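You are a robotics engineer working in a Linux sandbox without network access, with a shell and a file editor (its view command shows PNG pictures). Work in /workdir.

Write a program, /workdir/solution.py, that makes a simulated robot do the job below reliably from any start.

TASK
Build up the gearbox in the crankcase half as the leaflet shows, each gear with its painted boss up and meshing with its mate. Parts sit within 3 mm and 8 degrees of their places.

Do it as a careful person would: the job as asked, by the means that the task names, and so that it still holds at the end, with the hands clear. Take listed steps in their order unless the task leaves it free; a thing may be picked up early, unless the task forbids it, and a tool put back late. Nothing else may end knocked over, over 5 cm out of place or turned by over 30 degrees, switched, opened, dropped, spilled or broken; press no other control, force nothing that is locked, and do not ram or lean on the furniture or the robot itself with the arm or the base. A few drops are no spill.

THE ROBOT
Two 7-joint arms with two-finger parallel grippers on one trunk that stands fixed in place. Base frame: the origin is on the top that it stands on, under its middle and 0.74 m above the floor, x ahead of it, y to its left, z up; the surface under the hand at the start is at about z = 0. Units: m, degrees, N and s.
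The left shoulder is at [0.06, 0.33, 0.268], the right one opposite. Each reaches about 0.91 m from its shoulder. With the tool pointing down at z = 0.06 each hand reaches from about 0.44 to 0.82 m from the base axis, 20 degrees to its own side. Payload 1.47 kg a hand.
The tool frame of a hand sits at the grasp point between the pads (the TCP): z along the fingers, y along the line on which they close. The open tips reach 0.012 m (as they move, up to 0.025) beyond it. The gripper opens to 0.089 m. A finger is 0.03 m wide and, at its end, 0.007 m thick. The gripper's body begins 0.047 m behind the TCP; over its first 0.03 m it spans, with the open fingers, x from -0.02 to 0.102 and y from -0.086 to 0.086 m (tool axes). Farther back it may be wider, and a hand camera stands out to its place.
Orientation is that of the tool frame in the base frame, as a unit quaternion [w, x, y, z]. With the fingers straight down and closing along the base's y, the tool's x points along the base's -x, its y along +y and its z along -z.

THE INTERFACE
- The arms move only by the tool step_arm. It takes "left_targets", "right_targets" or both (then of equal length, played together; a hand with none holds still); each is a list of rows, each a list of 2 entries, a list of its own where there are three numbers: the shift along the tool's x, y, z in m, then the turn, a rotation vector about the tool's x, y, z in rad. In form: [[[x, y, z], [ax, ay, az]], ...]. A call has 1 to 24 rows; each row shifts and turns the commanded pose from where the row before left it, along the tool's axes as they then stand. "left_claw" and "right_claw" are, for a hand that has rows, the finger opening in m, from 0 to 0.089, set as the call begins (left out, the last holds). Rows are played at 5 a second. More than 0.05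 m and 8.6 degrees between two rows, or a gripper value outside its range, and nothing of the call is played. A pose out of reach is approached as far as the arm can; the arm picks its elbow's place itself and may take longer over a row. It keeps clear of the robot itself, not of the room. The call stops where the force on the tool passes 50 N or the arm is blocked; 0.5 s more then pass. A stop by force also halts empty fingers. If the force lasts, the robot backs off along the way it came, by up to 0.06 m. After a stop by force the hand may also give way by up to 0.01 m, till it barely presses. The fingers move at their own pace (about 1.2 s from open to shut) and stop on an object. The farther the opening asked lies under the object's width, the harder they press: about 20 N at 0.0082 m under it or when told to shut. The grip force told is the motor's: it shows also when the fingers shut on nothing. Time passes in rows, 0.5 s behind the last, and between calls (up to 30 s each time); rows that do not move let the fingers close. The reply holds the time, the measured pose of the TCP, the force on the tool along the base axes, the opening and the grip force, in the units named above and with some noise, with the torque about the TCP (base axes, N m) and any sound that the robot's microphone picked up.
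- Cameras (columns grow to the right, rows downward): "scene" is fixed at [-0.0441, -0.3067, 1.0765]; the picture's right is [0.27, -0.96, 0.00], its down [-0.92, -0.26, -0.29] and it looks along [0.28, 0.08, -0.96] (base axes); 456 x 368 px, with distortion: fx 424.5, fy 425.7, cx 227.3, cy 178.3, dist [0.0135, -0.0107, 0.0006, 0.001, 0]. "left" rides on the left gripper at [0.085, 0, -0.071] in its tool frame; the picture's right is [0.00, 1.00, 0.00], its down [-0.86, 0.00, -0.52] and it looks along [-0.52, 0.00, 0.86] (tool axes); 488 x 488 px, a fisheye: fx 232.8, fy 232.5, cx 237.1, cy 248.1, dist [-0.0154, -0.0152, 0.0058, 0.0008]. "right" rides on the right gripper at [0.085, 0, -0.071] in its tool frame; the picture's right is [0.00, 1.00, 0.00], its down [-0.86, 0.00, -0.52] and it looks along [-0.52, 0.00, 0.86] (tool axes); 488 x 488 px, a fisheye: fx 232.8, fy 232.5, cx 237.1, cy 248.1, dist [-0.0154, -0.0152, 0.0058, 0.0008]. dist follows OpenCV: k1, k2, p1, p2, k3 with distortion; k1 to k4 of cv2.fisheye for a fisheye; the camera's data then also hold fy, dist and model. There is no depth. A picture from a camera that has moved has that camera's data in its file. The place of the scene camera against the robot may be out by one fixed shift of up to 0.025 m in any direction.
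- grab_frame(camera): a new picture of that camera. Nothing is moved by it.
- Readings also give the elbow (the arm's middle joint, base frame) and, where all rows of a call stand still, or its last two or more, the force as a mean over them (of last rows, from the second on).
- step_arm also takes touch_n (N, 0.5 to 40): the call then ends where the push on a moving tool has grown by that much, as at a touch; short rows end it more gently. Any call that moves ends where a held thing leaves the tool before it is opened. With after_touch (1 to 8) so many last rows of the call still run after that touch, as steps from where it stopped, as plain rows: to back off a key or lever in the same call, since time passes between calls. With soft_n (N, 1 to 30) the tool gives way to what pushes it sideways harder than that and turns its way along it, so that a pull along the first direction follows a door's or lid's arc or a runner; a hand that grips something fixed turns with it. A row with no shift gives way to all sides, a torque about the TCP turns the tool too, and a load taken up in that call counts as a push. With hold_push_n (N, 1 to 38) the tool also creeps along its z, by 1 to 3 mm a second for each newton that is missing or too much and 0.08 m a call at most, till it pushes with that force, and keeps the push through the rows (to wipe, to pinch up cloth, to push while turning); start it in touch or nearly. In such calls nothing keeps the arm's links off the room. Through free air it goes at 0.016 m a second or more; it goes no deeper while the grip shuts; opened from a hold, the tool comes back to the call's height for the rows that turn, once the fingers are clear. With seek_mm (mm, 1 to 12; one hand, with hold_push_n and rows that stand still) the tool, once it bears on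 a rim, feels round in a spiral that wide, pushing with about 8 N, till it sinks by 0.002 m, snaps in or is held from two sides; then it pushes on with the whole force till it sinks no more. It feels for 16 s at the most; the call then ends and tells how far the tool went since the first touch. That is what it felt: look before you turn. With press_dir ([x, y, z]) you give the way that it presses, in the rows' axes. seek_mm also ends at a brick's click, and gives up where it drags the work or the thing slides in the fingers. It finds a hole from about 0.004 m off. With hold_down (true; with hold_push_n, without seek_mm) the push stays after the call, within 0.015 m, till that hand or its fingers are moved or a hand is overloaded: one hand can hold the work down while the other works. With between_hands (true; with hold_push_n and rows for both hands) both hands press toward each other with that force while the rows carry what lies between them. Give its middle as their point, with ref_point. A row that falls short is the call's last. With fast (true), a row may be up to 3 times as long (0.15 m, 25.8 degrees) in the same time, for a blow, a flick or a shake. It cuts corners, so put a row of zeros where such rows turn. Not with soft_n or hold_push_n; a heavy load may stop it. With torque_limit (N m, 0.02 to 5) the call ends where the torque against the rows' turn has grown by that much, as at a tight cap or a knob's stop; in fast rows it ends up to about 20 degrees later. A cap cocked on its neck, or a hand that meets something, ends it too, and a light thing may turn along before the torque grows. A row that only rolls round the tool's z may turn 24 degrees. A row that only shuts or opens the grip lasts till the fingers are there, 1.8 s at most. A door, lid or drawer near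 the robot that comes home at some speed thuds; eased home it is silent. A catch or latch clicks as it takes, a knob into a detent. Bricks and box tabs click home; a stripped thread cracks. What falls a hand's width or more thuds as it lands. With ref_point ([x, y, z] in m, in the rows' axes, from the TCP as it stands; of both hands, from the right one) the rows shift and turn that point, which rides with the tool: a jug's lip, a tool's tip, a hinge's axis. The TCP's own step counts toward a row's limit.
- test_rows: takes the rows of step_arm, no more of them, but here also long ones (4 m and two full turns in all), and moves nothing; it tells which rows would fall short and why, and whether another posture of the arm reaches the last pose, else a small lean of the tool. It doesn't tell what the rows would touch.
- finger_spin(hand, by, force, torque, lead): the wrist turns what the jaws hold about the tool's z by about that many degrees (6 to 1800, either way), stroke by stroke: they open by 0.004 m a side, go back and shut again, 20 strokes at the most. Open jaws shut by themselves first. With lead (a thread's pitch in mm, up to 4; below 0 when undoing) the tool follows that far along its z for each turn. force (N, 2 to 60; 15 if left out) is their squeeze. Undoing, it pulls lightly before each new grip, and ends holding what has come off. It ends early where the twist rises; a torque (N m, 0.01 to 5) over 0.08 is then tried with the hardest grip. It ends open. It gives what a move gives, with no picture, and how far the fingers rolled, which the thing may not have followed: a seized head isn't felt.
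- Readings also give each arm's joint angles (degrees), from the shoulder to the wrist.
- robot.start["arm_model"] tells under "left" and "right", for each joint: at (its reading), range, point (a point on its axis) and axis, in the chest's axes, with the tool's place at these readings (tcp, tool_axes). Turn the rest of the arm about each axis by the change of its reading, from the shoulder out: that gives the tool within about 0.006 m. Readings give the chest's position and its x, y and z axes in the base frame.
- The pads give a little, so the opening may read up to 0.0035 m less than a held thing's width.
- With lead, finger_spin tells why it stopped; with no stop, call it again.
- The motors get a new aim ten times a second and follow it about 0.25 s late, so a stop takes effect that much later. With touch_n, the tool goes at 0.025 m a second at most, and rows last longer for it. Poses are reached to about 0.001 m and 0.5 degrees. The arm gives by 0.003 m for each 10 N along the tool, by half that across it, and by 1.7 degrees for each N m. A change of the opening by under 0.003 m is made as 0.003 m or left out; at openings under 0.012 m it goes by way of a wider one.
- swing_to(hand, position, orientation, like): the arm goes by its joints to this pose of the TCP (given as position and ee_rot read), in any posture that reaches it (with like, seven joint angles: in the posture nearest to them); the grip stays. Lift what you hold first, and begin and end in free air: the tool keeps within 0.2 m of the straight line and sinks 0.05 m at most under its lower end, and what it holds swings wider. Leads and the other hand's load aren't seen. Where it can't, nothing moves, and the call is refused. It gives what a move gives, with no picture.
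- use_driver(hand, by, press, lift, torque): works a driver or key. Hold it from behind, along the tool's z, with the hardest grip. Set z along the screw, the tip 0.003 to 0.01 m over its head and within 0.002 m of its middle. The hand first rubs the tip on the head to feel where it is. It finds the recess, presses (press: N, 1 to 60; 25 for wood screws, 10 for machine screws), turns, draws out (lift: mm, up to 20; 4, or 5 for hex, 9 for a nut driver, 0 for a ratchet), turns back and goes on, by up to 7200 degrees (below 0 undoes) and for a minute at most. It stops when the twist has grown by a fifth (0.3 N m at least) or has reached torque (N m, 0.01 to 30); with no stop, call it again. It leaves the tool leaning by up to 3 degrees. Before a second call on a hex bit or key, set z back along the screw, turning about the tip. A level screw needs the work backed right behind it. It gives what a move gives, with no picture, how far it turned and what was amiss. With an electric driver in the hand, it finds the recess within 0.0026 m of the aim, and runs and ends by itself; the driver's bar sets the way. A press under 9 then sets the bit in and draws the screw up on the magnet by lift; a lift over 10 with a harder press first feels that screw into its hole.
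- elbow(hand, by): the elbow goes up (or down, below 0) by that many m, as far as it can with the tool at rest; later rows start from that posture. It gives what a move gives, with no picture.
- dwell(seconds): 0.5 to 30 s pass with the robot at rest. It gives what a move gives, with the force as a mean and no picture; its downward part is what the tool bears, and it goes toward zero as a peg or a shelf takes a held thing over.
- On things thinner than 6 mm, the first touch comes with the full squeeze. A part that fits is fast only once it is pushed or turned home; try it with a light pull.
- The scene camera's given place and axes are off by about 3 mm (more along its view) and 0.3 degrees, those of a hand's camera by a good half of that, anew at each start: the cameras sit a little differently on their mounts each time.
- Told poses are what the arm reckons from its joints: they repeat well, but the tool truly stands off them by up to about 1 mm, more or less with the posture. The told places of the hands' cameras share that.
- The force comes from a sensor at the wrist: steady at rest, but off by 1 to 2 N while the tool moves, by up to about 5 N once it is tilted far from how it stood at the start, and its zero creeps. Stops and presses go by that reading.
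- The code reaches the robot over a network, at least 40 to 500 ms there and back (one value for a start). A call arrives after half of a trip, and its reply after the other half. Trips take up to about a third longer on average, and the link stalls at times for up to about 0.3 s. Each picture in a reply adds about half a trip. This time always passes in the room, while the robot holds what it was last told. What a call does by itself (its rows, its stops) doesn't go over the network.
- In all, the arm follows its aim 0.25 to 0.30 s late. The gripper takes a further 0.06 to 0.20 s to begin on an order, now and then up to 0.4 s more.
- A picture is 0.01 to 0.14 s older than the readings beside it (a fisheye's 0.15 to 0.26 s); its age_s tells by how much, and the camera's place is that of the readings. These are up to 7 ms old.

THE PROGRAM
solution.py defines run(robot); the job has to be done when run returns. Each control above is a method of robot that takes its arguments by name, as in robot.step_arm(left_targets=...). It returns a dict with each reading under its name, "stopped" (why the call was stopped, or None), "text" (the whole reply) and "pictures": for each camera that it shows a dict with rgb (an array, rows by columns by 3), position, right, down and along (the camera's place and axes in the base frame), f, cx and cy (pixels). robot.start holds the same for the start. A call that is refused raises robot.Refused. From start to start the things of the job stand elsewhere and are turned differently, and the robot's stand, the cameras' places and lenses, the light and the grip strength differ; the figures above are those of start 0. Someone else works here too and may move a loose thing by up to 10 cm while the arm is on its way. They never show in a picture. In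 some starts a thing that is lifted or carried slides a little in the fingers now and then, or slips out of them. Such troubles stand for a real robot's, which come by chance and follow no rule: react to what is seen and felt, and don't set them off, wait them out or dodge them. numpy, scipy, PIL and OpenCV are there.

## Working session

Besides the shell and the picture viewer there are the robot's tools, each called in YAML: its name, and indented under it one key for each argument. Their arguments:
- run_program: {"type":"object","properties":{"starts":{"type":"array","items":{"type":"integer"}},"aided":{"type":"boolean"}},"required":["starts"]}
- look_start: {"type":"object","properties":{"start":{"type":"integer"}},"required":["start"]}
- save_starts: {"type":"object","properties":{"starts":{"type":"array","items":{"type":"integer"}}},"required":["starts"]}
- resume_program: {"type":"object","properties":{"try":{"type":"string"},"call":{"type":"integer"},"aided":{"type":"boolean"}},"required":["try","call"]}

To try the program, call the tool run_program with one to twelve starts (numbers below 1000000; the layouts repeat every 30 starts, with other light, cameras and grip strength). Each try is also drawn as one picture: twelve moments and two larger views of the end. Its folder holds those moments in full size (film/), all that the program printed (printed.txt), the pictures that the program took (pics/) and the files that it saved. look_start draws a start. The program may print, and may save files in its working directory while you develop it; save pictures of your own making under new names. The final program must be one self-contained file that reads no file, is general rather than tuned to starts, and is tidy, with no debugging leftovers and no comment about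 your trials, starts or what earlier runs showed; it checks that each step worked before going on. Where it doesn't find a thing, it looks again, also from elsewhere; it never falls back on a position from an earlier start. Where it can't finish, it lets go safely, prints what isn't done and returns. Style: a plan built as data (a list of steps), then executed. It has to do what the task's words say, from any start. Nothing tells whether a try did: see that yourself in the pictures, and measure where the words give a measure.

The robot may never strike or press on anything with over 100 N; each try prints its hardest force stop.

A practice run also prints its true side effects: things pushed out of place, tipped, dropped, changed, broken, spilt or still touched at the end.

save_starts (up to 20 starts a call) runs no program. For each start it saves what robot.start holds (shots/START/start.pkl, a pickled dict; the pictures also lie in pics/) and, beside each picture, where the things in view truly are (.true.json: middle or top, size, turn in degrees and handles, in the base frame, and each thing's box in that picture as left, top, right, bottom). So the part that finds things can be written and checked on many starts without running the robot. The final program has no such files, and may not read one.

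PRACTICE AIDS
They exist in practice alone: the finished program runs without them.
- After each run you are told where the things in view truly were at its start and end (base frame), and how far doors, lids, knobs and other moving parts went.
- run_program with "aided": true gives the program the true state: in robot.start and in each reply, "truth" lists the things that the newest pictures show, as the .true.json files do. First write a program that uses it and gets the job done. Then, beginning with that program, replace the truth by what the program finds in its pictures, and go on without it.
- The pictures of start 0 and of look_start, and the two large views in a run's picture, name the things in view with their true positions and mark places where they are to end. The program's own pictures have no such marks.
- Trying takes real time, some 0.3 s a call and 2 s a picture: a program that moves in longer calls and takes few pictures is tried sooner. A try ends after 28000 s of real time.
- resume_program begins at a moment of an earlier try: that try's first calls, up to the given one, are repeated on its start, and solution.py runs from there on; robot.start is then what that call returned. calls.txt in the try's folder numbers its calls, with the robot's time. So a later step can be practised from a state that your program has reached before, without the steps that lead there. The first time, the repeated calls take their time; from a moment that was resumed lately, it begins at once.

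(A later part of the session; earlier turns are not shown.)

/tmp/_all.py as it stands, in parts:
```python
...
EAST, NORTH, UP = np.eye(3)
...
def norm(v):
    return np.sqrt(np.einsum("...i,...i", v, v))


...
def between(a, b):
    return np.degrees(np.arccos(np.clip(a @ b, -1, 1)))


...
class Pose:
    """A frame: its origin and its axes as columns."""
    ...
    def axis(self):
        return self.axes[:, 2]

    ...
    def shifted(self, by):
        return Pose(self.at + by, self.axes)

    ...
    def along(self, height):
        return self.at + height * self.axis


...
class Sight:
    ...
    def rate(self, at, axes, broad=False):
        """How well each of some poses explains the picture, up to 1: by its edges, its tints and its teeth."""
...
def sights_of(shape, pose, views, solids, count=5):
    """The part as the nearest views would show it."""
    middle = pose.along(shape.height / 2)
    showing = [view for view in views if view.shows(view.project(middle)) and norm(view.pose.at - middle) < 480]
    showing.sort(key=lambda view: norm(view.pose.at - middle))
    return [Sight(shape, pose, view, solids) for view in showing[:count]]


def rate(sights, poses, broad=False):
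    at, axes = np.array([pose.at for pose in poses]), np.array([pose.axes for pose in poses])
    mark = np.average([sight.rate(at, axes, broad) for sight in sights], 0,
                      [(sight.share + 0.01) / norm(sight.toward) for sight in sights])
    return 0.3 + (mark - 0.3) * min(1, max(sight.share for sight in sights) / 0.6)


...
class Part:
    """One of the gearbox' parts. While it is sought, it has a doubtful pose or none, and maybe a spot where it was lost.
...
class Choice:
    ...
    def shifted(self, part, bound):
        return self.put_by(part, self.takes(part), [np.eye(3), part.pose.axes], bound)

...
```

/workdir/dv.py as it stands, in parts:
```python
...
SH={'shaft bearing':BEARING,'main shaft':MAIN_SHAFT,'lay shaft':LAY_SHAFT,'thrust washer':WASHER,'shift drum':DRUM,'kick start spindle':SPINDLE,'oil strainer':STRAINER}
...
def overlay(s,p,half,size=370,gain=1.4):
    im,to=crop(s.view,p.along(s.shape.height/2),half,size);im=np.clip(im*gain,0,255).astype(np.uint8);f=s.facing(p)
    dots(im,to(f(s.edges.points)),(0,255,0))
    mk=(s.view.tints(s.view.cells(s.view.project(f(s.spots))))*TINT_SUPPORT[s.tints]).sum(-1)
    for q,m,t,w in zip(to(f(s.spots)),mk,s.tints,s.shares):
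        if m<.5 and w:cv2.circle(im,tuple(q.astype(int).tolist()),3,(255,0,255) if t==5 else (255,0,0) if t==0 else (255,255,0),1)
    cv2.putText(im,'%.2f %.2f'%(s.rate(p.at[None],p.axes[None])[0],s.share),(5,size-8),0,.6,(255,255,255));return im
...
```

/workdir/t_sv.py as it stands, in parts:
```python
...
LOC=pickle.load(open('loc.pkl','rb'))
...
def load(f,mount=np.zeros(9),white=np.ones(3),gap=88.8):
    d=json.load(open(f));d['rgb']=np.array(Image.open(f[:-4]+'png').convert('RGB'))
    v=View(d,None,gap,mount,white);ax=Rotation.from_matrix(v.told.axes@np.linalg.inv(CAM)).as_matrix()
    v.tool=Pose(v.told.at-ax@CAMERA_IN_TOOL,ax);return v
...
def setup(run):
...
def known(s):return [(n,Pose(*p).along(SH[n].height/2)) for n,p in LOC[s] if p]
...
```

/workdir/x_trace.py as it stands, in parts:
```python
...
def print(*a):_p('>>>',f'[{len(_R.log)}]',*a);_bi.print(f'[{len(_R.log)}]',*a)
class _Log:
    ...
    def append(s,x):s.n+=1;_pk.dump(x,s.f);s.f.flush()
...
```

```bash
cd /workdir && cat src/34_sight.py && cat dv.py && cat t_find_show.py | head -40
```

```text
# ---------------------------------------------------------------- matching a part with pictures

CHANCE = np.random.default_rng(1)


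def spaced(chosen, count):
    """At most so many of the chosen, evenly spread, as indices."""
    indices = np.flatnonzero(chosen)
    return indices[np.linspace(0, len(indices) - 1, min(count, len(indices))).astype(int)]


class Sight:
    """What a view would show of a part that stands about at a pose, among the solids in the room."""

    def __init__(self, shape, pose, view, solids):
        self.shape, self.view = shape, view
        self.toward = view.pose.at - pose.along(shape.height / 2)
        frame = self.facing(pose)
        row = (shape.directions @ (self.toward @ frame.axes)).argmax()

        def shown(points):
            return view.shows(view.project(frame(points))) & ~meets(solids, frame(points), view.pose.at - frame(points))

        def on_background(points):
            return ~meets([solid for solid in solids if not solid.plain], frame(points), frame(points) - view.pose.at)

        edges = shape.edges.only(shape.edge_seen[row])
        self.edges = edges.only(shown(edges.points))
        self.share = len(self.edges.points) / len(edges.points)
        skin, halo = spaced(shape.skin_seen[row], 60), spaced(shape.halo_seen[row], 40)
        skin, halo = skin[shown(shape.skin[skin])], halo[shown(shape.halo[halo])]
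        self.spots = np.concatenate([shape.skin[skin], shape.halo[halo]])
        self.tints = np.concatenate([shape.skin_tint[skin], np.full(len(halo), BACKGROUND)])
        self.shares = np.repeat([0.35 / max(len(skin), 10), 0.2 / max(len(halo), 10)], [len(skin), len(halo)])
        before_metal = ~on_background(self.spots)
        self.shares[before_metal & (self.tints == BACKGROUND)] = 0
        self.tints[before_metal & (self.tints == GREY)] = UNPAINTED
        if shape.teeth:
            face = shape.rough[int(self.toward @ pose.axis > 0)]
            angles = np.arange(4 * shape.teeth) * 90 / shape.teeth
            self.pitch_circle = (shape.radius - MODULE) * heading(angles) + face * UP
            self.teeth_shown = shown(self.pitch_circle)

    def facing(self, pose):
        return Pose(pose.at, self.shape.facing(pose.axes, self.toward))

    def rate(self, at, axes, broad=False):
        """How well each of some poses explains the picture, up to 1: by its edges, its tints and its teeth."""
        view, turned = self.view, self.shape.facing(axes, self.toward).transpose(0, 2, 1)

        def pixels(points):
            return view.project(at[:, None] + points @ turned)

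        edges = self.edges.only(spaced(np.ones(len(self.edges.points)), 80))
        on_edge = pixels(edges.points)
        run = pixels(edges.points + edges.tangents) - on_edge
        (x, y), lengths = np.moveaxis(unit(run), -1, 0), norm(run[0])
        grain = sample(view.broad_grain if broad else view.grain, on_edge) / GRAIN_SCALE
        mark = (grain[..., 0] * (y * y - x * x) - grain[..., 1] * 2 * x * y) @ lengths / max(lengths.sum(), 12)
        mark = 0.6 * np.minimum(mark, 0.3 + 0.5 * mark)
        support = (view.tints(view.cells(pixels(self.spots))) * TINT_SUPPORT[self.tints]).sum(-1)
        mark += 0.5 * UNTOLD + (support - UNTOLD) @ self.shares
        if self.shape.teeth:
            shades = sample(view.smooth, pixels(self.pitch_circle))
            ripple = (shades - np.roll(shades, 2, 1)) * self.teeth_shown[:, None]
            ripple /= norm(ripple)[..., None] + 3
            beat = np.einsum("pkc,k->pc", ripple, 1j ** np.arange(len(self.pitch_circle)))
            mark += 0.5 * (norm(abs(beat)) - 0.25 * self.teeth_shown.sum()) / max(self.teeth_shown.sum(), 60)
        return mark


def sights_of(shape, pose, views, solids, count=5):
    """The part as the nearest views would show it."""
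    middle = pose.along(shape.height / 2)
    showing = [view for view in views if view.shows(view.project(middle)) and norm(view.pose.at - middle) < 480]
    showing.sort(key=lambda view: norm(view.pose.at - middle))
    return [Sight(shape, pose, view, solids) for view in showing[:count]]


def rate(sights, poses, broad=False):
    at, axes = np.array([pose.at for pose in poses]), np.array([pose.axes for pose in poses])
    mark = np.average([sight.rate(at, axes, broad) for sight in sights], 0,
                      [(sight.share + 0.01) / norm(sight.toward) for sight in sights])
    return 0.3 + (mark - 0.3) * min(1, max(sight.share for sight in sights) / 0.6)


def jostle(sights, pose, spread, rounds, crowd=60):
    """Improves a pose by trying many near it, round after round. Also gives its rating."""
    spread = np.array(spread, float)
    for _ in range(rounds):
        middle = pose.along(sights[0].shape.height / 2)
        steps = CHANCE.normal(size=(crowd, 6)) * spread
        steps[0] = 0
        poses = [pose.turned(rotation, middle).shifted(step[:3]) for rotation, step in zip(turn(steps[:, 3:]), steps)]
        best = steps[np.argsort(-rate(sights, poses, spread[0] > 1.8))[:crowd // 10]]
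        pose = pose.turned(turn(best[:, 3:].mean(0)), middle).shifted(best[:, :3].mean(0))
        spread = 0.5 * spread + 0.4 * best.std(0)
    return pose, rate(sights, [pose])[0]


def fit_pose(sights, pose, spread, reaches=(3, 2, 1.5, 1.5), axes=np.eye(3)):
    """Fits a part's edges to the pictures, within a spread of shifts and turns. Also gives the share that agree."""
    springs = np.kron(np.eye(2), axes) / spread
    stiffness, strain = springs @ springs.T, np.zeros(6)
    for reach in reaches:
        middle, rows = pose.along(sights[0].shape.height / 2), []
        for sight in sights:
            edges = sight.edges.placed(sight.facing(pose))
            offset, slope, clearness = seek_edges(sight.view, edges, reach)
            rows.append((rigid_slopes(slope, edges.points, middle), offset, clearness))
        slopes, offsets, weights = map(np.concatenate, zip(*rows))
        step = robust_step(slopes, offsets, weights, reach, stiffness, strain)
        strain += step
        pose = pose.turned(turn(step[3:]), middle).shifted(step[:3])
    return pose, np.sum(weights * (abs(offsets) < 0.6)) / max(len(weights), 20)
"dev helpers on top of the production sources"
import glob,pickle,sys,json,time
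import numpy as np
np.set_printoptions(precision=2,suppress=True,linewidth=200)
_src=''.join(open(f).read()+'\n' for f in sorted(glob.glob('/workdir/src/*.py')))
open('/tmp/_all.py','w').write(_src)
LAST={}
def TRACE(tag,*a):LAST[tag]=a
exec(compile(_src,'/tmp/_all.py','exec'))
from cam import sheet
from rp import load_log
import truth as _t
def survey_data(s):
    f=sorted(glob.glob(f'/workdir/runs/01[0-3]_start{s}/survey.pkl'))[-1]
    d=pickle.load(open(f,'rb'));V=[]
    for e in d['log']:
        v=View(e['pic'],Pose(*e['tool']),e['gap'],np.zeros(9),np.ones(3));v.side=e['side'];v.tag=e['tag'];v.truth=e['truth'];V.append(v)
    return V,d['case']
def topview(v,x0,x1,y0,y1,z,px):
    X,Y=np.meshgrid(np.arange(x1,x0,-px),np.arange(y1,y0,-px),indexing='ij')
    uv=v.project(np.stack([X,Y,0*X+z],-1)).astype(np.float32)
    return np.clip(cv2.remap(getattr(v,'rgb',v.smooth),uv[...,0],uv[...,1],cv2.INTER_CUBIC),0,255).astype(np.uint8)
_cal=pickle.load(open('/workdir/cal.pkl','rb'))
def _mounted(v,m,w=1):
    o=replace(v,mount=np.array(m),white=v.white*w)
    for k in('side','tag','truth','k'):
        if hasattr(v,k):setattr(o,k,getattr(v,k))
    return o
View.mounted=_mounted
View.rgb=property(lambda v:np.float32(v.picture['rgb'])[...,:3]/np.float32(v.white))
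def survey(s):
    V,c=survey_data(s);out=[v.mounted(_cal[s][v.side][2]) for v in V]
    wb={side:white_of(Pose(c.astype(float)),[v for v in out if v.side==side and v.tag<3]) for side in('left','right')}
    return [v.mounted(v.mount,wb[v.side]) for v in out],Pose(c.astype(float))
def truths(V):
    T={}
    for v in V:
        tt=v.truth['things'] if isinstance(v.truth,dict) else v.truth
        for t in tt: T[t['name'],tuple(t['centre'])]=t
    return list(T.values())
def crop(v,at,half,size=240,up=None):
    "virtual pinhole view toward a point"
    d=unit(at-v.pose.at);r=unit(np.cross(d,UP if up is None else up));dn=np.cross(d,r)
    a=np.linspace(-half,half,size);P=at+a[None,:,None]*r+a[:,None,None]*dn
    uv=v.project(P).astype(np.float32)
    im=np.clip(cv2.remap(getattr(v,'rgb',v.smooth),uv[...,0],uv[...,1],cv2.INTER_CUBIC),0,255).astype(np.uint8)
    def to(Q):
        q=Q-v.pose.at;q=v.pose.at+q*(norm(at-v.pose.at)/(q@d))[:,None]-at
        return np.stack([q@r,q@dn],1)/half*(size-1)/2+(size-1)/2
    return im,to
def dots(im,uv,col=(255,0,0)):
    for p in uv:
        if abs(p).max()<5000: cv2.circle(im,(int(p[0]*16),int(p[1]*16)),10,col,-1,cv2.LINE_AA,4)
    return im
def runsnaps(run):
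    out=[]
    for f in sorted(glob.glob(f'/workdir/runs/{run}/snap*.pkl')):
        d=pickle.load(open(f,'rb'));out.append((f.split('/')[-1],d))
    return out
def old_views(run,mounts={'left':[2.01,-.21,.08,.251,-.041,-.156],'right':[-1.54,-.06,-.26,-.013,.203,-.066]}):
    out=[]
    for n,d in runsnaps(run):
        side=n.split('_')[2];st=d['state'];w,x,y,z=st[side+'_ee_rot']
        v=View(d['pic'],Pose(1000*np.array(st[side+'_position']),Rotation.from_quat([x,y,z,w]).as_matrix()),1000*st[side+'_finger_gap'])
        v=v.mounted(np.concatenate([mounts[side],(v.tool(CAMERA_IN_TOOL)-v.told.at)*[1,1,0]]));v.truth=d['truth'];v.side=side;out.append(v)
    return out
SH={'shaft bearing':BEARING,'main shaft':MAIN_SHAFT,'lay shaft':LAY_SHAFT,'thrust washer':WASHER,'shift drum':DRUM,'kick start spindle':SPINDLE,'oil strainer':STRAINER}
SH.update({s.name.replace(' ',' marked ',1):s.shape for s in PLAN if 'gear' in s.name})
def runlog_old(run):
    out=[]
    for e in pickle.load(open(f'/workdir/runs/{run}/log.pkl','rb')):
        v=View(e['pic'],Pose(*e['tool']),e['gap']).mounted(e['mount']);v.tag=e['tag'];v.side=e['side'];v.truth=e.get('truth');out.append(v)
    return out
def true_pose(t):
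    c=1000*np.array(t['centre'])
    return Pose(vec(c[0],c[1],1000*t['foot_top_z'][0]),turn(UP,t['yaw']))
def sideview(v,pose,h,half=20,px=.25):
    a=pose.axis;s=unit(np.cross(a,v.pose.at-pose.along(h/2)))
    Z,S=np.meshgrid(np.arange(-8,h+8,px),np.arange(-half,half,px));P=pose.at+Z[...,None]*a+S[...,None]*s
    uv=v.project(P).astype(np.float32);im=np.clip(cv2.remap(getattr(v,'rgb',v.smooth),uv[...,0],uv[...,1],cv2.INTER_CUBIC)*1.4,0,255).astype(np.uint8)
    for z in range(0,int(h)+6,5):
        c=int((z+8)/px);cv2.line(im,(c,0),(c,6),(0,255,0))
        if z%10==0:cv2.putText(im,str(z),(c-6,18),0,.35,(0,255,0))
    for r in range(-15,16,5):cv2.line(im,(0,int((r+half)/px)),(6,int((r+half)/px)),(0,255,0))
    return im
def overlay(s,p,half,size=370,gain=1.4):
    im,to=crop(s.view,p.along(s.shape.height/2),half,size);im=np.clip(im*gain,0,255).astype(np.uint8);f=s.facing(p)
    dots(im,to(f(s.edges.points)),(0,255,0))
    mk=(s.view.tints(s.view.cells(s.view.project(f(s.spots))))*TINT_SUPPORT[s.tints]).sum(-1)
    for q,m,t,w in zip(to(f(s.spots)),mk,s.tints,s.shares):
        if m<.5 and w:cv2.circle(im,tuple(q.astype(int).tolist()),3,(255,0,255) if t==5 else (255,0,0) if t==0 else (255,255,0),1)
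    cv2.putText(im,'%.2f %.2f'%(s.rate(p.at[None],p.axes[None])[0],s.share),(5,size-8),0,.6,(255,255,255));return im
NM={}
for _s in PLAN:NM[_s.shape]=_s.name.split("'s ")[-1].replace('far ','').replace('near ','')
BYNAME={n:s for s,n in NM.items()}
def ev_view(d):
    w,x,y,z=d['rot'];v=View(d['pic'],Pose(1000*np.array(d['pos']),Rotation.from_quat([x,y,z,w]).as_matrix()),1000*d['gap'],d['mount'],d['white'])
    v.truth=d['truth'];v.side=d['side'];return v
def evs(*runs):return [e for r in runs for e in pickle.load(open(f'/workdir/runs/{r}/events.pkl','rb'))]
def ev_true(e,near):
    key=e['name'].split();c=[t for t in (e['views'][-1]['truth'] or []) if all(k in t['name'] for k in key)]
    return min(c,key=lambda t:norm(1000*vec(*t['centre'])-near)) if c else None
_LOGS={}
def runlog(run):
    if run not in _LOGS:_LOGS[run]=load_log(f'/workdir/runs/{run}/log.pkl')
    return _LOGS[run]
def run_views(run,a=0,upto=10**9,mounts=None):
    "the views of a run between two call numbers, with the final mounts"
    start,log=runlog(run);E=evs(run);M=mounts or E[-1]['mounts'];out=[];st=start
    for k,(n,kw,r) in enumerate(log[:upto]):
        if n=='grab_frame':
            if k+1<a:continue
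            s=kw['camera']
            v=ev_view(dict(pic=r['pictures'][s],truth=r.get('truth'),pos=st[s+'_position'],rot=st[s+'_ee_rot'],gap=st[s+'_finger_gap'],mount=M[s][0],white=M[s][1],side=s));v.k=k+1;out.append(v)
        elif 'left_position' in r:st=r
    return out
class FakeRobot:
    class Refused(Exception):pass
    def __init__(s,start):s.start=start
    def test_rows(s,**k):return {}
def ev_bench(run,e,large=False):
    b=Bench(FakeRobot(runlog(run)[0]));b.case=Pose(*e['case']);b.room=b.body+fixed_solids(b.case);b.make_way=lambda a:None
    b.parts=[Part(s.shape,p and Pose(*p),.7,.5,False,seated=z) for s,(p,z) in zip(PLAN,e['parts'])]
    for a in b.arms:a.mount,a.white=e['mounts'][a.side]
    if large:
        k=[x for x in evs(run) if x['tag']=='locate'][0]['k'];H=b.hull(run_views(run,0,k));built=[x for x in b.room if not x.plain]
        b.room+=[large_thing(b.case,f) for f in H.footprints() if gaps_to(built,f.mean(0)[None,None]+5*UP).min()>5]
    return b
def calls(run,a,b):
    start,log=runlog(run)
    for k in range(a,b+1):
        n,kw,r=log[k-1];s=next((x for x in('left','right') if x+'_targets' in kw),None)
        if isinstance(r,str):print(k,n,'REFUSED',r[:200])
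        elif n!='step_arm':print(k,n,r.get('text','')[:260] if n=='test_rows' else '')
        else:
            rows=np.array(kw[s+'_targets']);w,x,y,z=r[s+'_ee_rot'];ax=Rotation.from_quat([x,y,z,w]).as_matrix();l,sd=lean_and_side(ax)
            print(k,s[0],len(rows),f"t{r['time_s']:.0f}",(1000*vec(*r[s+'_position'])).round(1),f'lean {norm(l):.0f} side {sd:.0f}','F',vec(*r[s+'_contact_force']),'M',vec(*r[s+'_moment']),f"gap {1000*r[s+'_finger_gap']:.1f}",'J',vec(*r[s+'_joint angles']).round().astype(int),{a:b for a,b in kw.items() if 'targets' not in a and 'dir' not in a} or '',(r['stopped'] or '')[:60],*[l[:200] for l in r["text"].split("\n") if "joints allow" not in l and not l.startswith(("left_","right_","time_s","chest","stopped"))])
from dv import *
SH['dowel']=DOWEL
R=pickle.load(open('find.pkl','rb'))
for name,sh in SH.items():
    good=[];bad=[];miss=[];err=[]
    for s,(out,_) in R.items():
        _,C,tt=[o for o in out if o[0]==name][0];C=sorted([(sc,Pose(a,x)) for a,x,sc,g in C],key=lambda c:-c[0])
        if name=='dowel':
            D=[]
            for sc,p in C:
                if all(norm(p.along(10)-q.along(10))>12 for _,q in D):D.append((sc,p))
            print('  dowel',s,[(round(float(sc),2),np.round(p.along(10)).astype(int).tolist(),round(between(p.axis,UP))) for sc,p in D[:3]]);continue
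        hit=lambda p,t:norm(p.along(sh.height/2)-1000*np.array(t['centre']))<6 and (abs(between(p.axis,UP)-t['tilt'])<15 or 'bear' in name or 'wash' in name)
        for t in tt:
            h=[(sc,p) for sc,p in C if hit(p,t)]
            if h:good.append(h[0][0]);err.append((norm(h[0][1].along(sh.height/2)-1000*np.array(t['centre'])),abs(between(h[0][1].axis,UP)-t['tilt'])))
            else:miss.append(s)
        b=[(round(float(sc),2),s,round(between(p.axis,UP))) for sc,p in C if not any(hit(p,t) for t in tt)]
        bad+=b[:1]
    if good:print(name,'true',np.percentile(good,[0,10,50]),'err',np.percentile(err,90,0),'miss',miss,'false',sorted(bad)[::-1][:4])
```

```bash
cd /workdir && export OMP_NUM_THREADS=1 OPENBLAS_NUM_THREADS=1 && cat > _a.py <<'E'
from t_sv import *
R={r[0]:r for r in pickle.load(open('sv_base.pkl','rb'))}
rows=[]
for run,name in [('031_start126','dowel'),('033_start140','dowel'),('033_start121','dowel'),('030_start51','main shaft')]:
    b,V,H,s=setup(run);sh=SH[name]
    offs=sorted([o for o in R[run][2] if o[1]==name],key=lambda o:-o[0]);D=[]
    for sc,n,at,ax,ok in offs:
        p=Pose(at,ax)
        if all(norm(p.along(sh.height/2)-q.along(sh.height/2))>10 for _,q,_ in D):D.append((sc,p,ok))
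    print(run,[(round(sc,2),p.along(sh.height/2).round(),ok) for sc,p,ok in D[:6]],[m.round() for n,m in known(s) if n==name])
    for sc,p,ok in D[:3] if name=='dowel' else D[:1]:
        S=sights_of(sh,p,V,b.room)
        ims=[overlay(x,p,max(25,sh.height*.7),200) for x in S]
        ims+=[np.zeros((200,200,3),np.uint8)]*(5-len(ims))
        im=np.hstack(ims);cv2.putText(im,f'{run} {sc:.2f} {ok}',(3,15),0,.5,(255,255,0));rows.append(im)
Image.fromarray(np.vstack(rows)).save('v/a.png')
E
python _a.py
```

```text
031_start126 [(0.62, array([ 187., -251.,   17.]), False), (0.61, array([ 266., -334.,   22.]), True), (0.6, array([ 161., -200.,   22.]), True), (0.48, array([240., 188.,  19.]), False)] [array([ 264., -334.,   22.]), array([ 160., -199.,   22.])]
033_start140 [(0.6, array([ 311., -384.,   22.]), True), (0.59, array([542., 136.,   5.]), False), (0.57, array([ 157., -244.,   10.]), True), (0.49, array([290., 137.,  18.]), False), (0.42, array([184., 236.,  25.]), False)] [array([ 310., -384.,   22.]), array([ 157., -243.,   10.])]
033_start121 [(0.64, array([ 278., -332.,   22.]), True), (0.61, array([ 81., -53.,   5.]), False), (0.6, array([ 118., -213.,   10.]), True), (0.49, array([240., 189.,  12.]), False), (0.35, array([ 445., -407.,   17.]), False)] [array([ 278., -332.,   22.]), array([ 118., -213.,   10.])]
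030_start51 [(0.64, array([461., 185.,  51.]), False), (0.53, array([461., 185.,  64.]), False), (0.52, array([528., 125.,  51.]), False), (0.43, array([114., 352.,  23.]), False), (0.4, array([ 414., -167.,   50.]), False), (0.39, array([ 109., -360.,   15.]), False)] []
```

View /workdir/v/a.png

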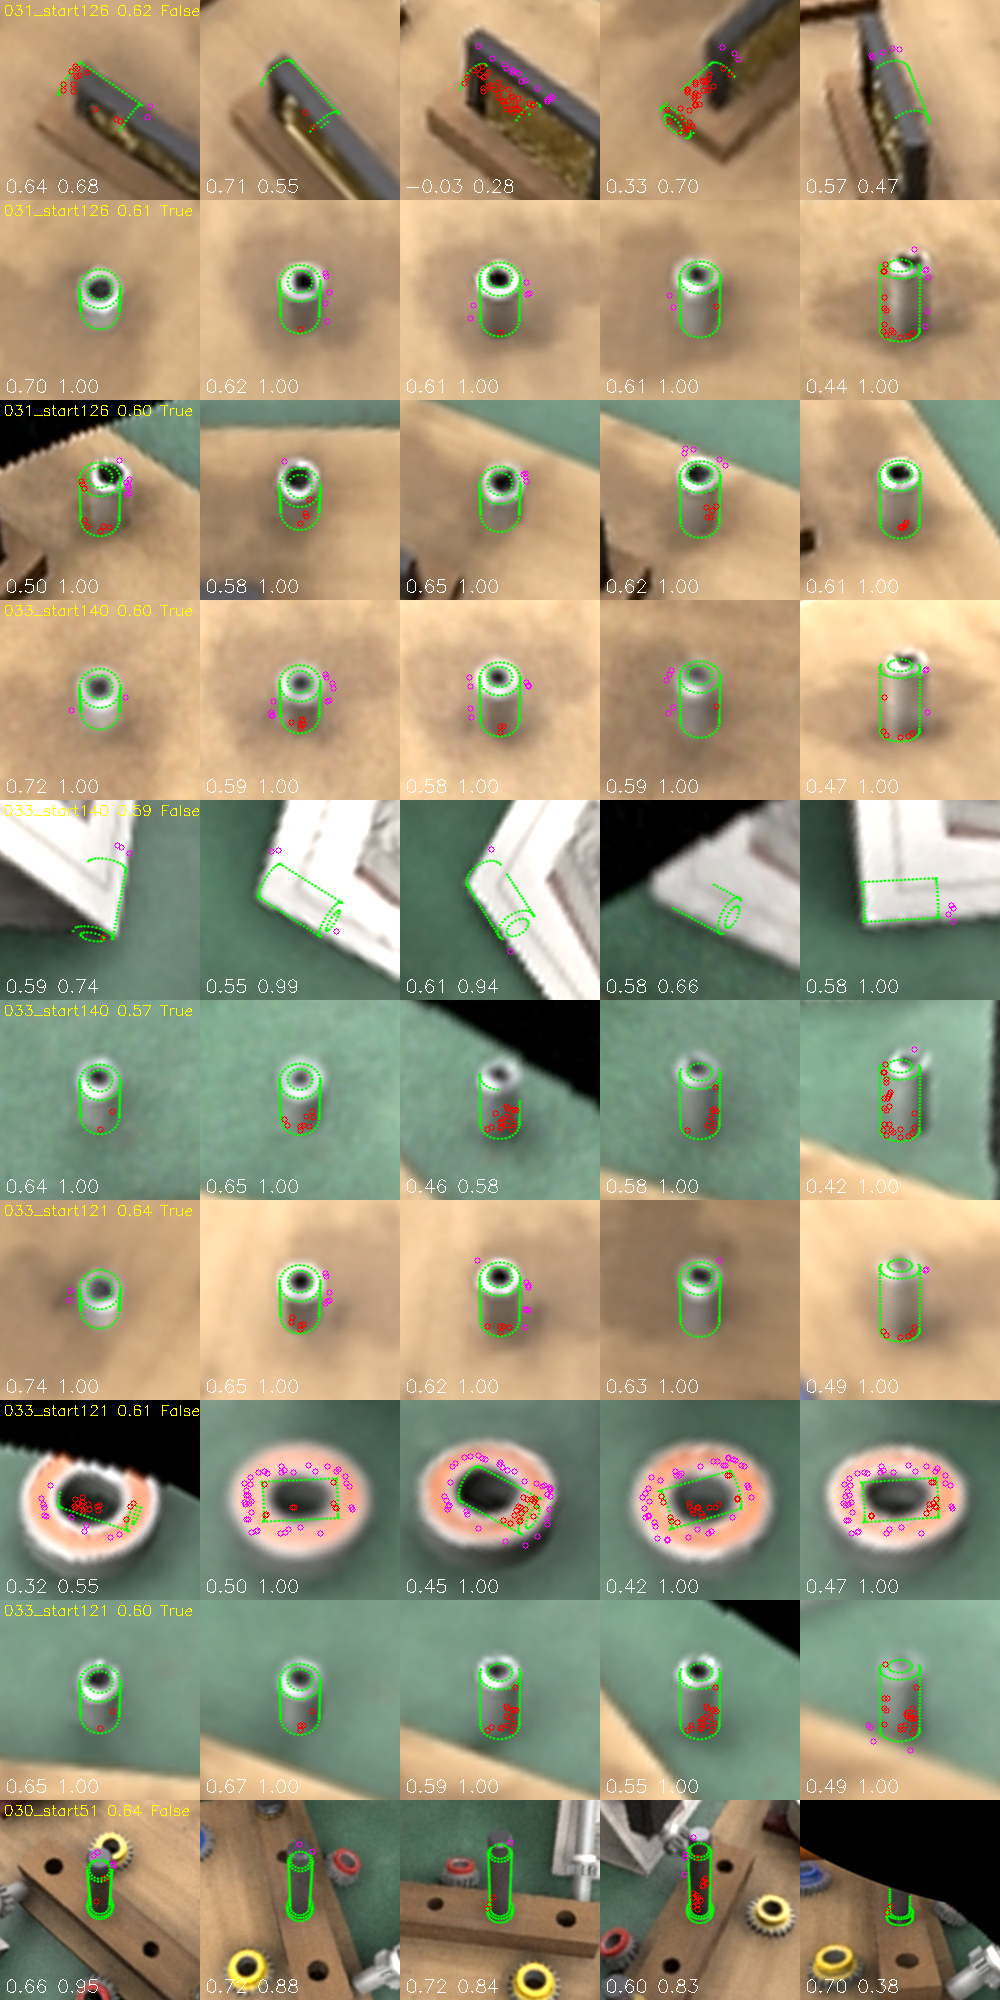

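```bash
cd /workdir && export OMP_NUM_THREADS=1 OPENBLAS_NUM_THREADS=1 && cat > _a.py <<'E'
from t_sv import *
R=pickle.load(open('sv_base.pkl','rb'))
from collections import defaultdict
T=defaultdict(list);F=defaultdict(list)
for run,o,offers in R:
    s=int(run.split('start')[1])%30;K=known(s)
    for name,sh in SH.items():
        offs=sorted([x for x in offers if x[1]==name],key=lambda o:-o[0]);D=[]
        for sc,n,at,ax,ok in offs:
            p=Pose(at,ax);m=p.along(sh.height/2)
            if all(norm(m-q)>12 for q in D):
                D.append(m);up=p.axis[2]>.99
                other=[k for k,mm in K if norm((mm-m)[:2])<14]
                (T if ok else F)[name if 'gear' not in name else 'gear',bool(up)].append((round(sc,2),run[4:],round(between(p.axis,UP)),other[:1]))
for k in sorted(set(T)|set(F)):
    t=sorted(x[0] for x in T[k]);f=sorted(F[k],reverse=True)
    print(k,'TRUE',len(t),np.percentile(t,[0,10,50,90]) if t else '','FALSE',len(f),[(a,r,c,o) for a,r,c,o in f[:6]])
E
python _a.py
```

```text
('dowel', False) TRUE 21 [0.54 0.57 0.62 0.69] FALSE 82 [(0.62, 'start35', 41, []), (0.62, 'start126', 90, []), (0.61, 'start121', 90, ['shaft bearing']), (0.6, 'start124', 90, []), (0.59, 'start18', 90, ['shaft bearing']), (0.59, 'start140', 90, [])]
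('dowel', True) TRUE 137 [0.53 0.58 0.64 0.66] FALSE 29 [(0.52, 'start130', 0, ['thrust washer']), (0.51, 'start5', 0, ['thrust washer']), (0.51, 'start43', 0, ['thrust washer']), (0.51, 'start0', 0, ['thrust washer']), (0.5, 'start52', 0, ['thrust washer']), (0.5, 'start51', 4, ['thrust washer'])]
('gear', False) TRUE 41 [0.54 0.56 0.62 0.68] FALSE 101 [(0.59, 'start32', 19, ['yellow marked lay gear']), (0.59, 'start139', 28, ['red marked lay gear']), (0.59, 'start0', 9, ['blue marked main gear']), (0.58, 'start44', 13, ['blue marked main gear']), (0.57, 'start16', 18, ['yellow marked lay gear']), (0.57, 'start121', 10, ['blue marked main gear'])]
('gear', True) TRUE 512 [0.57 0.69 0.79 0.88] FALSE 253 [(0.66, 'start52', 0, ['blue marked lay gear']), (0.66, 'start28', 0, ['blue marked lay gear']), (0.66, 'start139', 0, ['blue marked lay gear']), (0.66, 'start139', 0, ['blue marked lay gear']), (0.65, 'start36', 0, ['blue marked lay gear']), (0.65, 'start35', 0, ['blue marked lay gear'])]
('kick start spindle', False) TRUE 17 [0.47 0.52 0.57 0.63] FALSE 73 [(0.55, 'start23', 90, []), (0.54, 'start6', 180, ['kick start spindle']), (0.54, 'start42', 178, ['kick start spindle']), (0.54, 'start30', 178, ['kick start spindle']), (0.54, 'start16', 90, []), (0.54, 'start143', 90, [])]
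('kick start spindle', True) TRUE 62 [0.58 0.61 0.63 0.68] FALSE 45 [(0.46, 'start13', 0, ['main shaft']), (0.45, 'start138', 0, ['main shaft']), (0.44, 'start48', 0, ['main shaft']), (0.43, 'start120', 0, ['main shaft']), (0.42, 'start39', 0, ['main shaft']), (0.42, 'start27', 0, ['main shaft'])]
('lay shaft', True) TRUE 79 [0.63 0.67 0.72 0.75] FALSE 5 [(0.66, 'start15', 0, ['main shaft']), (0.66, 'start135', 0, ['main shaft']), (0.65, 'start12', 0, ['main shaft']), (0.63, 'start24', 0, ['main shaft']), (0.6, 'start40', 0, ['main shaft'])]
('main shaft', False) TRUE 0  FALSE 25 [(0.53, 'start141', 49, []), (0.52, 'start51', 49, []), (0.51, 'start81', 48, []), (0.44, 'start141', 58, []), (0.43, 'start51', 59, []), (0.4, 'start51', 76, [])]
('main shaft', True) TRUE 76 [0.62 0.66 0.71 0.76] FALSE 43 [(0.68, 'start5', 0, ['lay shaft']), (0.66, 'start11', 1, ['lay shaft']), (0.65, 'start37', 0, ['lay shaft']), (0.65, 'start35', 0, ['lay shaft']), (0.65, 'start34', 1, ['lay shaft']), (0.65, 'start29', 0, ['lay shaft'])]
('oil strainer', False) TRUE 0  FALSE 14 [(0.52, 'start120', 59, ['yellow marked lay gear']), (0.5, 'start33', 53, ['yellow marked lay gear']), (0.5, 'start135', 56, ['yellow marked lay gear']), (0.47, 'start123', 16, ['yellow marked lay gear']), (0.46, 'start40', 21, ['yellow marked lay gear']), (0.46, 'start137', 31, ['yellow marked lay gear'])]
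('oil strainer', True) TRUE 79 [0.61 0.69 0.76 0.79] FALSE 0 []
('shaft bearing', False) TRUE 12 [0.63 0.65 0.67 0.7 ] FALSE 5 [(0.46, 'start59', 20, ['red marked main gear']), (0.46, 'start29', 22, ['red marked main gear']), (0.46, 'start16', 27, ['red marked main gear']), (0.45, 'start16', 27, ['red marked main gear']), (0.44, 'start141', 29, ['red marked main gear'])]
('shaft bearing', True) TRUE 146 [0.62 0.67 0.72 0.77] FALSE 10 [(0.47, 'start139', 0, ['red marked main gear']), (0.46, 'start143', 0, ['red marked main gear']), (0.46, 'start139', 0, ['red marked main gear']), (0.45, 'start26', 0, ['red marked main gear']), (0.44, 'start12', 0, ['red marked main gear']), (0.43, 'start23', 0, ['red marked main gear'])]
('shift drum', False) TRUE 2 [0.68 0.68 0.7  0.71] FALSE 0 []
('shift drum', True) TRUE 77 [0.68 0.72 0.75 0.8 ] FALSE 29 [(0.51, 'start43', 0, ['main shaft']), (0.47, 'start13', 0, ['main shaft']), (0.45, 'start40', 0, ['main shaft']), (0.44, 'start69', 5, ['main shaft']), (0.44, 'start20', 0, ['main shaft']), (0.44, 'start139', 0, ['main shaft'])]
('thrust washer', False) TRUE 3 [0.72 0.72 0.73 0.75] FALSE 6 [(0.64, 'start131', 57, []), (0.6, 'start139', 180, ['shaft bearing']), (0.58, 'start131', 43, ['shaft bearing']), (0.55, 'start139', 135, ['shaft bearing']), (0.52, 'start139', 180, ['shaft bearing']), (0.52, 'start139', 21, ['shaft bearing'])]
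('thrust washer', True) TRUE 154 [0.69 0.72 0.78 0.81] FALSE 1 [(0.56, 'start139', 0, ['shaft bearing'])]
```

```bash
cd /workdir && export OMP_NUM_THREADS=1 OPENBLAS_NUM_THREADS=1 && cat > _a.py <<'E'
from t_sv import *
R=pickle.load(open('sv_base.pkl','rb'))
def w(r):
    run,o,offers=r;out=[];todo=[]
    s=int(run.split('start')[1])%30;K=known(s)
    for name in('dowel','kick start spindle','main shaft'):
        sh=SH[name];D=[]
        for sc,n,at,ax,ok in sorted([x for x in offers if x[1]==name],key=lambda o:-o[0]):
            p=Pose(at,ax);m=p.along(sh.height/2)
            if all(norm(m-q)>12 for q in D):
                D.append(m)
                if p.axis[2]<.99 and sc>.45:todo.append((name,sc,p,ok,[k for k,mm in K if norm((mm-m)[:2])<14][:1]))
    if not todo:return []
    b,V,H,s=setup(run)
    for name,sc,p,ok,other in todo:
        sh=SH[name];solids=b.room+[Part(SH[n],Pose(*q)).solid for n,q in LOC[s] if q and n!=name and [n]!=other]
        S=sights_of(sh,p,V,solids)
        if not S:continue
        r=rate(S,[p.shifted(d*p.axis) for d in(0,-6,6,-10,10,-16,16,-22,22)])
        out.append((name,ok,round(sc,2),run,round(between(p.axis,UP)),p.along(sh.height/2).round(),other,r))
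    return out
from multiprocessing import Pool
O=sum(Pool(2).map(w,R,1),[]);pickle.dump(O,open('rods.pkl','wb'))
for o in sorted(O,key=lambda o:(o[0],o[1],-o[2])):
    if o[1] or o[2]>.5:print(o[0][:5],o[1],o[2],o[3][4:],o[4],o[5],o[6] and o[6][0][-7:],o[7][0].round(2),o[7][1:].reshape(-1,2).max(1))
E
python _a.py
```

```text
dowel False 0.62 start35 41 [   5. -309.   31.] [] 0.55 [0.56 0.54 0.51 0.47]
dowel False 0.62 start126 90 [ 187. -251.   17.] [] 0.57 [0.56 0.51 0.45 0.4 ]
dowel False 0.61 start121 90 [ 81. -53.   5.] bearing 0.44 [0.39 0.35 0.27 0.2 ]
dowel False 0.6 start124 90 [485. 140.   5.] [] 0.61 [0.59 0.58 0.58 0.56]
dowel False 0.59 start18 90 [ 48. -70.   5.] bearing 0.42 [0.42 0.34 0.29 0.25]
dowel False 0.59 start140 90 [542. 136.   5.] [] 0.58 [0.55 0.54 0.54 0.52]
dowel False 0.57 start11 90 [ 99. -46.   5.] bearing 0.43 [0.4  0.3  0.24 0.22]
dowel False 0.57 start31 43 [ 86. -55.  12.] bearing 0.57 [0.58 0.55 0.51 0.47]
dowel False 0.57 start120 90 [88. 29.  5.] bearing 0.37 [0.37 0.35 0.21 0.2 ]
dowel False 0.53 start69 136 [147. -70.   9.] bearing 0.56 [0.52 0.47 0.44 0.41]
dowel False 0.53 start133 90 [109. 155.   5.] bearing 0.4 [0.39 0.39 0.24 0.23]
dowel False 0.53 start129 90 [144. -68.   5.] bearing 0.4 [0.39 0.39 0.26 0.23]
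dowel False 0.52 start10 45 [240. 189.  21.]  washer 0.55 [0.47 0.35 0.31 0.27]
dowel False 0.52 start12 138 [ 93. -91.   8.] bearing 0.53 [0.49 0.46 0.46 0.45]
dowel False 0.52 start7 11 [240. 239.  19.]  washer 0.54 [0.49 0.42 0.36 0.36]
dowel False 0.52 start30 90 [90. 29.  5.] bearing 0.39 [0.37 0.33 0.21 0.23]
dowel False 0.52 start37 10 [240. 236.  21.]  washer 0.54 [0.49 0.44 0.36 0.33]
dowel False 0.52 start120 39 [94. 22. 16.] bearing 0.5 [0.51 0.53 0.54 0.47]
dowel False 0.52 start121 90 [ 85. -47.   5.] bearing 0.34 [0.39 0.38 0.35 0.28]
dowel False 0.52 start129 90 [144. -68.   5.] bearing 0.41 [0.35 0.35 0.22 0.2 ]
dowel False 0.52 start134 151 [ 181. -163.   21.] dowel 0.45 [0.52 0.55 0.56 0.49]
dowel False 0.51 start14 32 [ 41. 277.  29.] [] 0.5 [0.48 0.46 0.47 0.47]
dowel False 0.51 start6 52 [243. 186.  21.]  washer 0.46 [0.39 0.38 0.29 0.21]
dowel False 0.51 start10 54 [243. 186.  22.]  washer 0.47 [0.38 0.33 0.26 0.21]
dowel False 0.51 start132 44 [241. 188.  21.]  washer 0.54 [0.48 0.39 0.34 0.26]
dowel True 0.7 start127 90 [ 127. -125.    5.] dowel 0.67 [0.54 0.44 0.31 0.24]
dowel True 0.69 start7 90 [ 128. -126.    5.] dowel 0.69 [0.53 0.43 0.28 0.24]
dowel True 0.69 start42 180 [ 228. -174.   22.] dowel 0.68 [0.55 0.49 0.48 0.43]
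dowel True 0.68 start37 90 [ 127. -126.    5.] dowel 0.68 [0.53 0.44 0.31 0.25]
dowel True 0.67 start132 180 [ 228. -174.   22.] dowel 0.67 [0.55 0.48 0.45 0.4 ]
dowel True 0.66 start40 180 [ 221. -208.   22.] dowel 0.66 [0.55 0.48 0.43 0.36]
dowel True 0.66 start130 180 [ 222. -208.   22.] dowel 0.66 [0.54 0.49 0.42 0.33]
dowel True 0.65 start125 180 [227. -65.  22.] dowel 0.65 [0.55 0.49 0.45 0.35]
dowel True 0.63 start142 90 [ 508. -237.    5.] dowel 0.61 [0.45 0.36 0.28 0.26]
dowel True 0.62 start124 180 [ 126. -238.   10.] dowel 0.61 [0.52 0.41 0.43 0.35]
dowel True 0.62 start143 180 [ 243. -305.   22.] dowel 0.61 [0.46 0.37 0.32 0.24]
dowel True 0.61 start24 180 [ 242. -204.   22.] dowel 0.61 [0.48 0.4  0.33 0.26]
dowel True 0.61 start44 180 [ 181. -163.   10.] dowel 0.59 [0.5  0.42 0.4  0.35]
dowel True 0.61 start48 180 [ 193. -355.   22.] dowel 0.61 [0.47 0.39 0.35 0.25]
dowel True 0.61 start52 90 [ 509. -236.    5.] dowel 0.61 [0.48 0.37 0.28 0.26]
dowel True 0.58 start23 180 [ 244. -306.   22.] dowel 0.58 [0.46 0.38 0.33 0.25]
dowel True 0.58 start28 180 [ 193. -355.   22.] dowel 0.58 [0.47 0.4  0.33 0.24]
dowel True 0.58 start134 13 [ 177. -163.    8.] dowel 0.59 [0.5  0.43 0.41 0.39]
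dowel True 0.57 start47 164 [ 241. -307.   22.] dowel 0.59 [0.54 0.46 0.33 0.31]
dowel True 0.57 start138 180 [ 194. -354.   22.] dowel 0.55 [0.46 0.38 0.31 0.26]
dowel True 0.54 start138 14 [ 194. -358.   20.] dowel 0.58 [0.48 0.41 0.35 0.33]
kick  False 0.55 start23 90 [564. 365.  14.] [] 0.55 [0.37 0.28 0.34 0.31]
kick  False 0.54 start16 90 [560. 233.  14.] [] 0.53 [0.35 0.26 0.32 0.33]
kick  False 0.54 start6 180 [249. 231.  46.] spindle 0.57 [0.46 0.41 0.4  0.4 ]
kick  False 0.54 start30 178 [462.  88.  43.] spindle 0.57 [0.47 0.39 0.32 0.32]
kick  False 0.54 start42 178 [411. 337.  43.] spindle 0.58 [0.46 0.37 0.31 0.32]
kick  False 0.54 start141 178 [462. 287.  43.] spindle 0.58 [0.47 0.39 0.33 0.33]
kick  False 0.54 start143 90 [564. 364.  14.] [] 0.53 [0.36 0.26 0.32 0.32]
kick  False 0.54 start121 179 [411. 337.  43.] spindle 0.58 [0.47 0.39 0.34 0.33]
kick  False 0.53 start16 90 [560. 233.  14.] [] 0.51 [0.34 0.27 0.34 0.31]
kick  False 0.53 start34 177 [413. 287.  43.] spindle 0.57 [0.47 0.39 0.35 0.33]
kick  False 0.53 start81 179 [462. 287.  43.] spindle 0.58 [0.45 0.39 0.33 0.35]
kick  False 0.53 start136 90 [560. 234.  14.] [] 0.53 [0.34 0.26 0.3  0.32]
kick  False 0.52 start18 179 [411. 338.  42.] spindle 0.56 [0.43 0.35 0.32 0.35]
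kick  False 0.52 start26 178 [461. 188.  43.] spindle 0.57 [0.48 0.39 0.32 0.34]
kick  False 0.52 start31 179 [411. 337.  44.] spindle 0.57 [0.46 0.39 0.32 0.31]
kick  False 0.52 start121 177 [412. 336.  43.] spindle 0.56 [0.45 0.39 0.34 0.33]
kick  False 0.52 start132 178 [412. 338.  43.] spindle 0.56 [0.45 0.36 0.32 0.32]
kick  False 0.51 start7 90 [291. 219.  26.] [] 0.51 [0.33 0.27 0.33 0.28]
kick  False 0.51 start24 180 [321. 396.  37.] spindle 0.56 [0.46 0.41 0.4  0.36]
kick  False 0.51 start37 90 [291. 220.  26.] [] 0.51 [0.35 0.27 0.33 0.28]
kick  True 0.65 start23 90 [584. 365.  14.] spindle 0.65 [0.42 0.34 0.27 0.28]
kick  True 0.64 start37 90 [311. 220.  26.] spindle 0.62 [0.36 0.28 0.27 0.28]
kick  True 0.62 start7 90 [311. 219.  26.] spindle 0.62 [0.35 0.28 0.28 0.26]
kick  True 0.62 start136 90 [580. 235.  14.] spindle 0.62 [0.43 0.34 0.26 0.26]
kick  True 0.62 start143 90 [584. 364.  14.] spindle 0.62 [0.43 0.34 0.25 0.25]
kick  True 0.6 start127 90 [311. 220.  26.] spindle 0.59 [0.34 0.27 0.28 0.27]
kick  True 0.59 start16 90 [580. 234.  14.] spindle 0.6 [0.42 0.35 0.27 0.26]
kick  True 0.59 start16 90 [580. 234.  14.] spindle 0.6 [0.42 0.34 0.27 0.27]
kick  True 0.57 start122 90 [388. 362.  26.] spindle 0.58 [0.34 0.28 0.27 0.27]
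kick  True 0.55 start62 90 [388. 362.  26.] spindle 0.57 [0.32 0.26 0.25 0.25]
kick  True 0.54 start29 90 [386. 303.  26.] spindle 0.53 [0.31 0.2  0.24 0.24]
kick  True 0.54 start32 90 [389. 363.  26.] spindle 0.55 [0.34 0.25 0.26 0.26]
kick  True 0.53 start39 75 [381. 283.  32.] spindle 0.54 [0.33 0.22 0.25 0.26]
kick  True 0.53 start129 76 [381. 283.  32.] spindle 0.55 [0.35 0.25 0.26 0.26]
kick  True 0.52 start59 90 [386. 303.  26.] spindle 0.5 [0.3  0.2  0.23 0.24]
kick  True 0.52 start129 76 [382. 283.  32.] spindle 0.54 [0.33 0.25 0.26 0.25]
kick  True 0.47 start69 75 [381. 283.  32.] spindle 0.5 [0.33 0.24 0.23 0.25]
main  False 0.53 start141 49 [528. 124.  51.] [] 0.55 [0.41 0.31 0.25 0.23]
main  False 0.52 start51 49 [528. 125.  51.] [] 0.55 [0.42 0.31 0.26 0.23]
main  False 0.51 start81 48 [528. 124.  51.] [] 0.54 [0.42 0.32 0.26 0.24]
```

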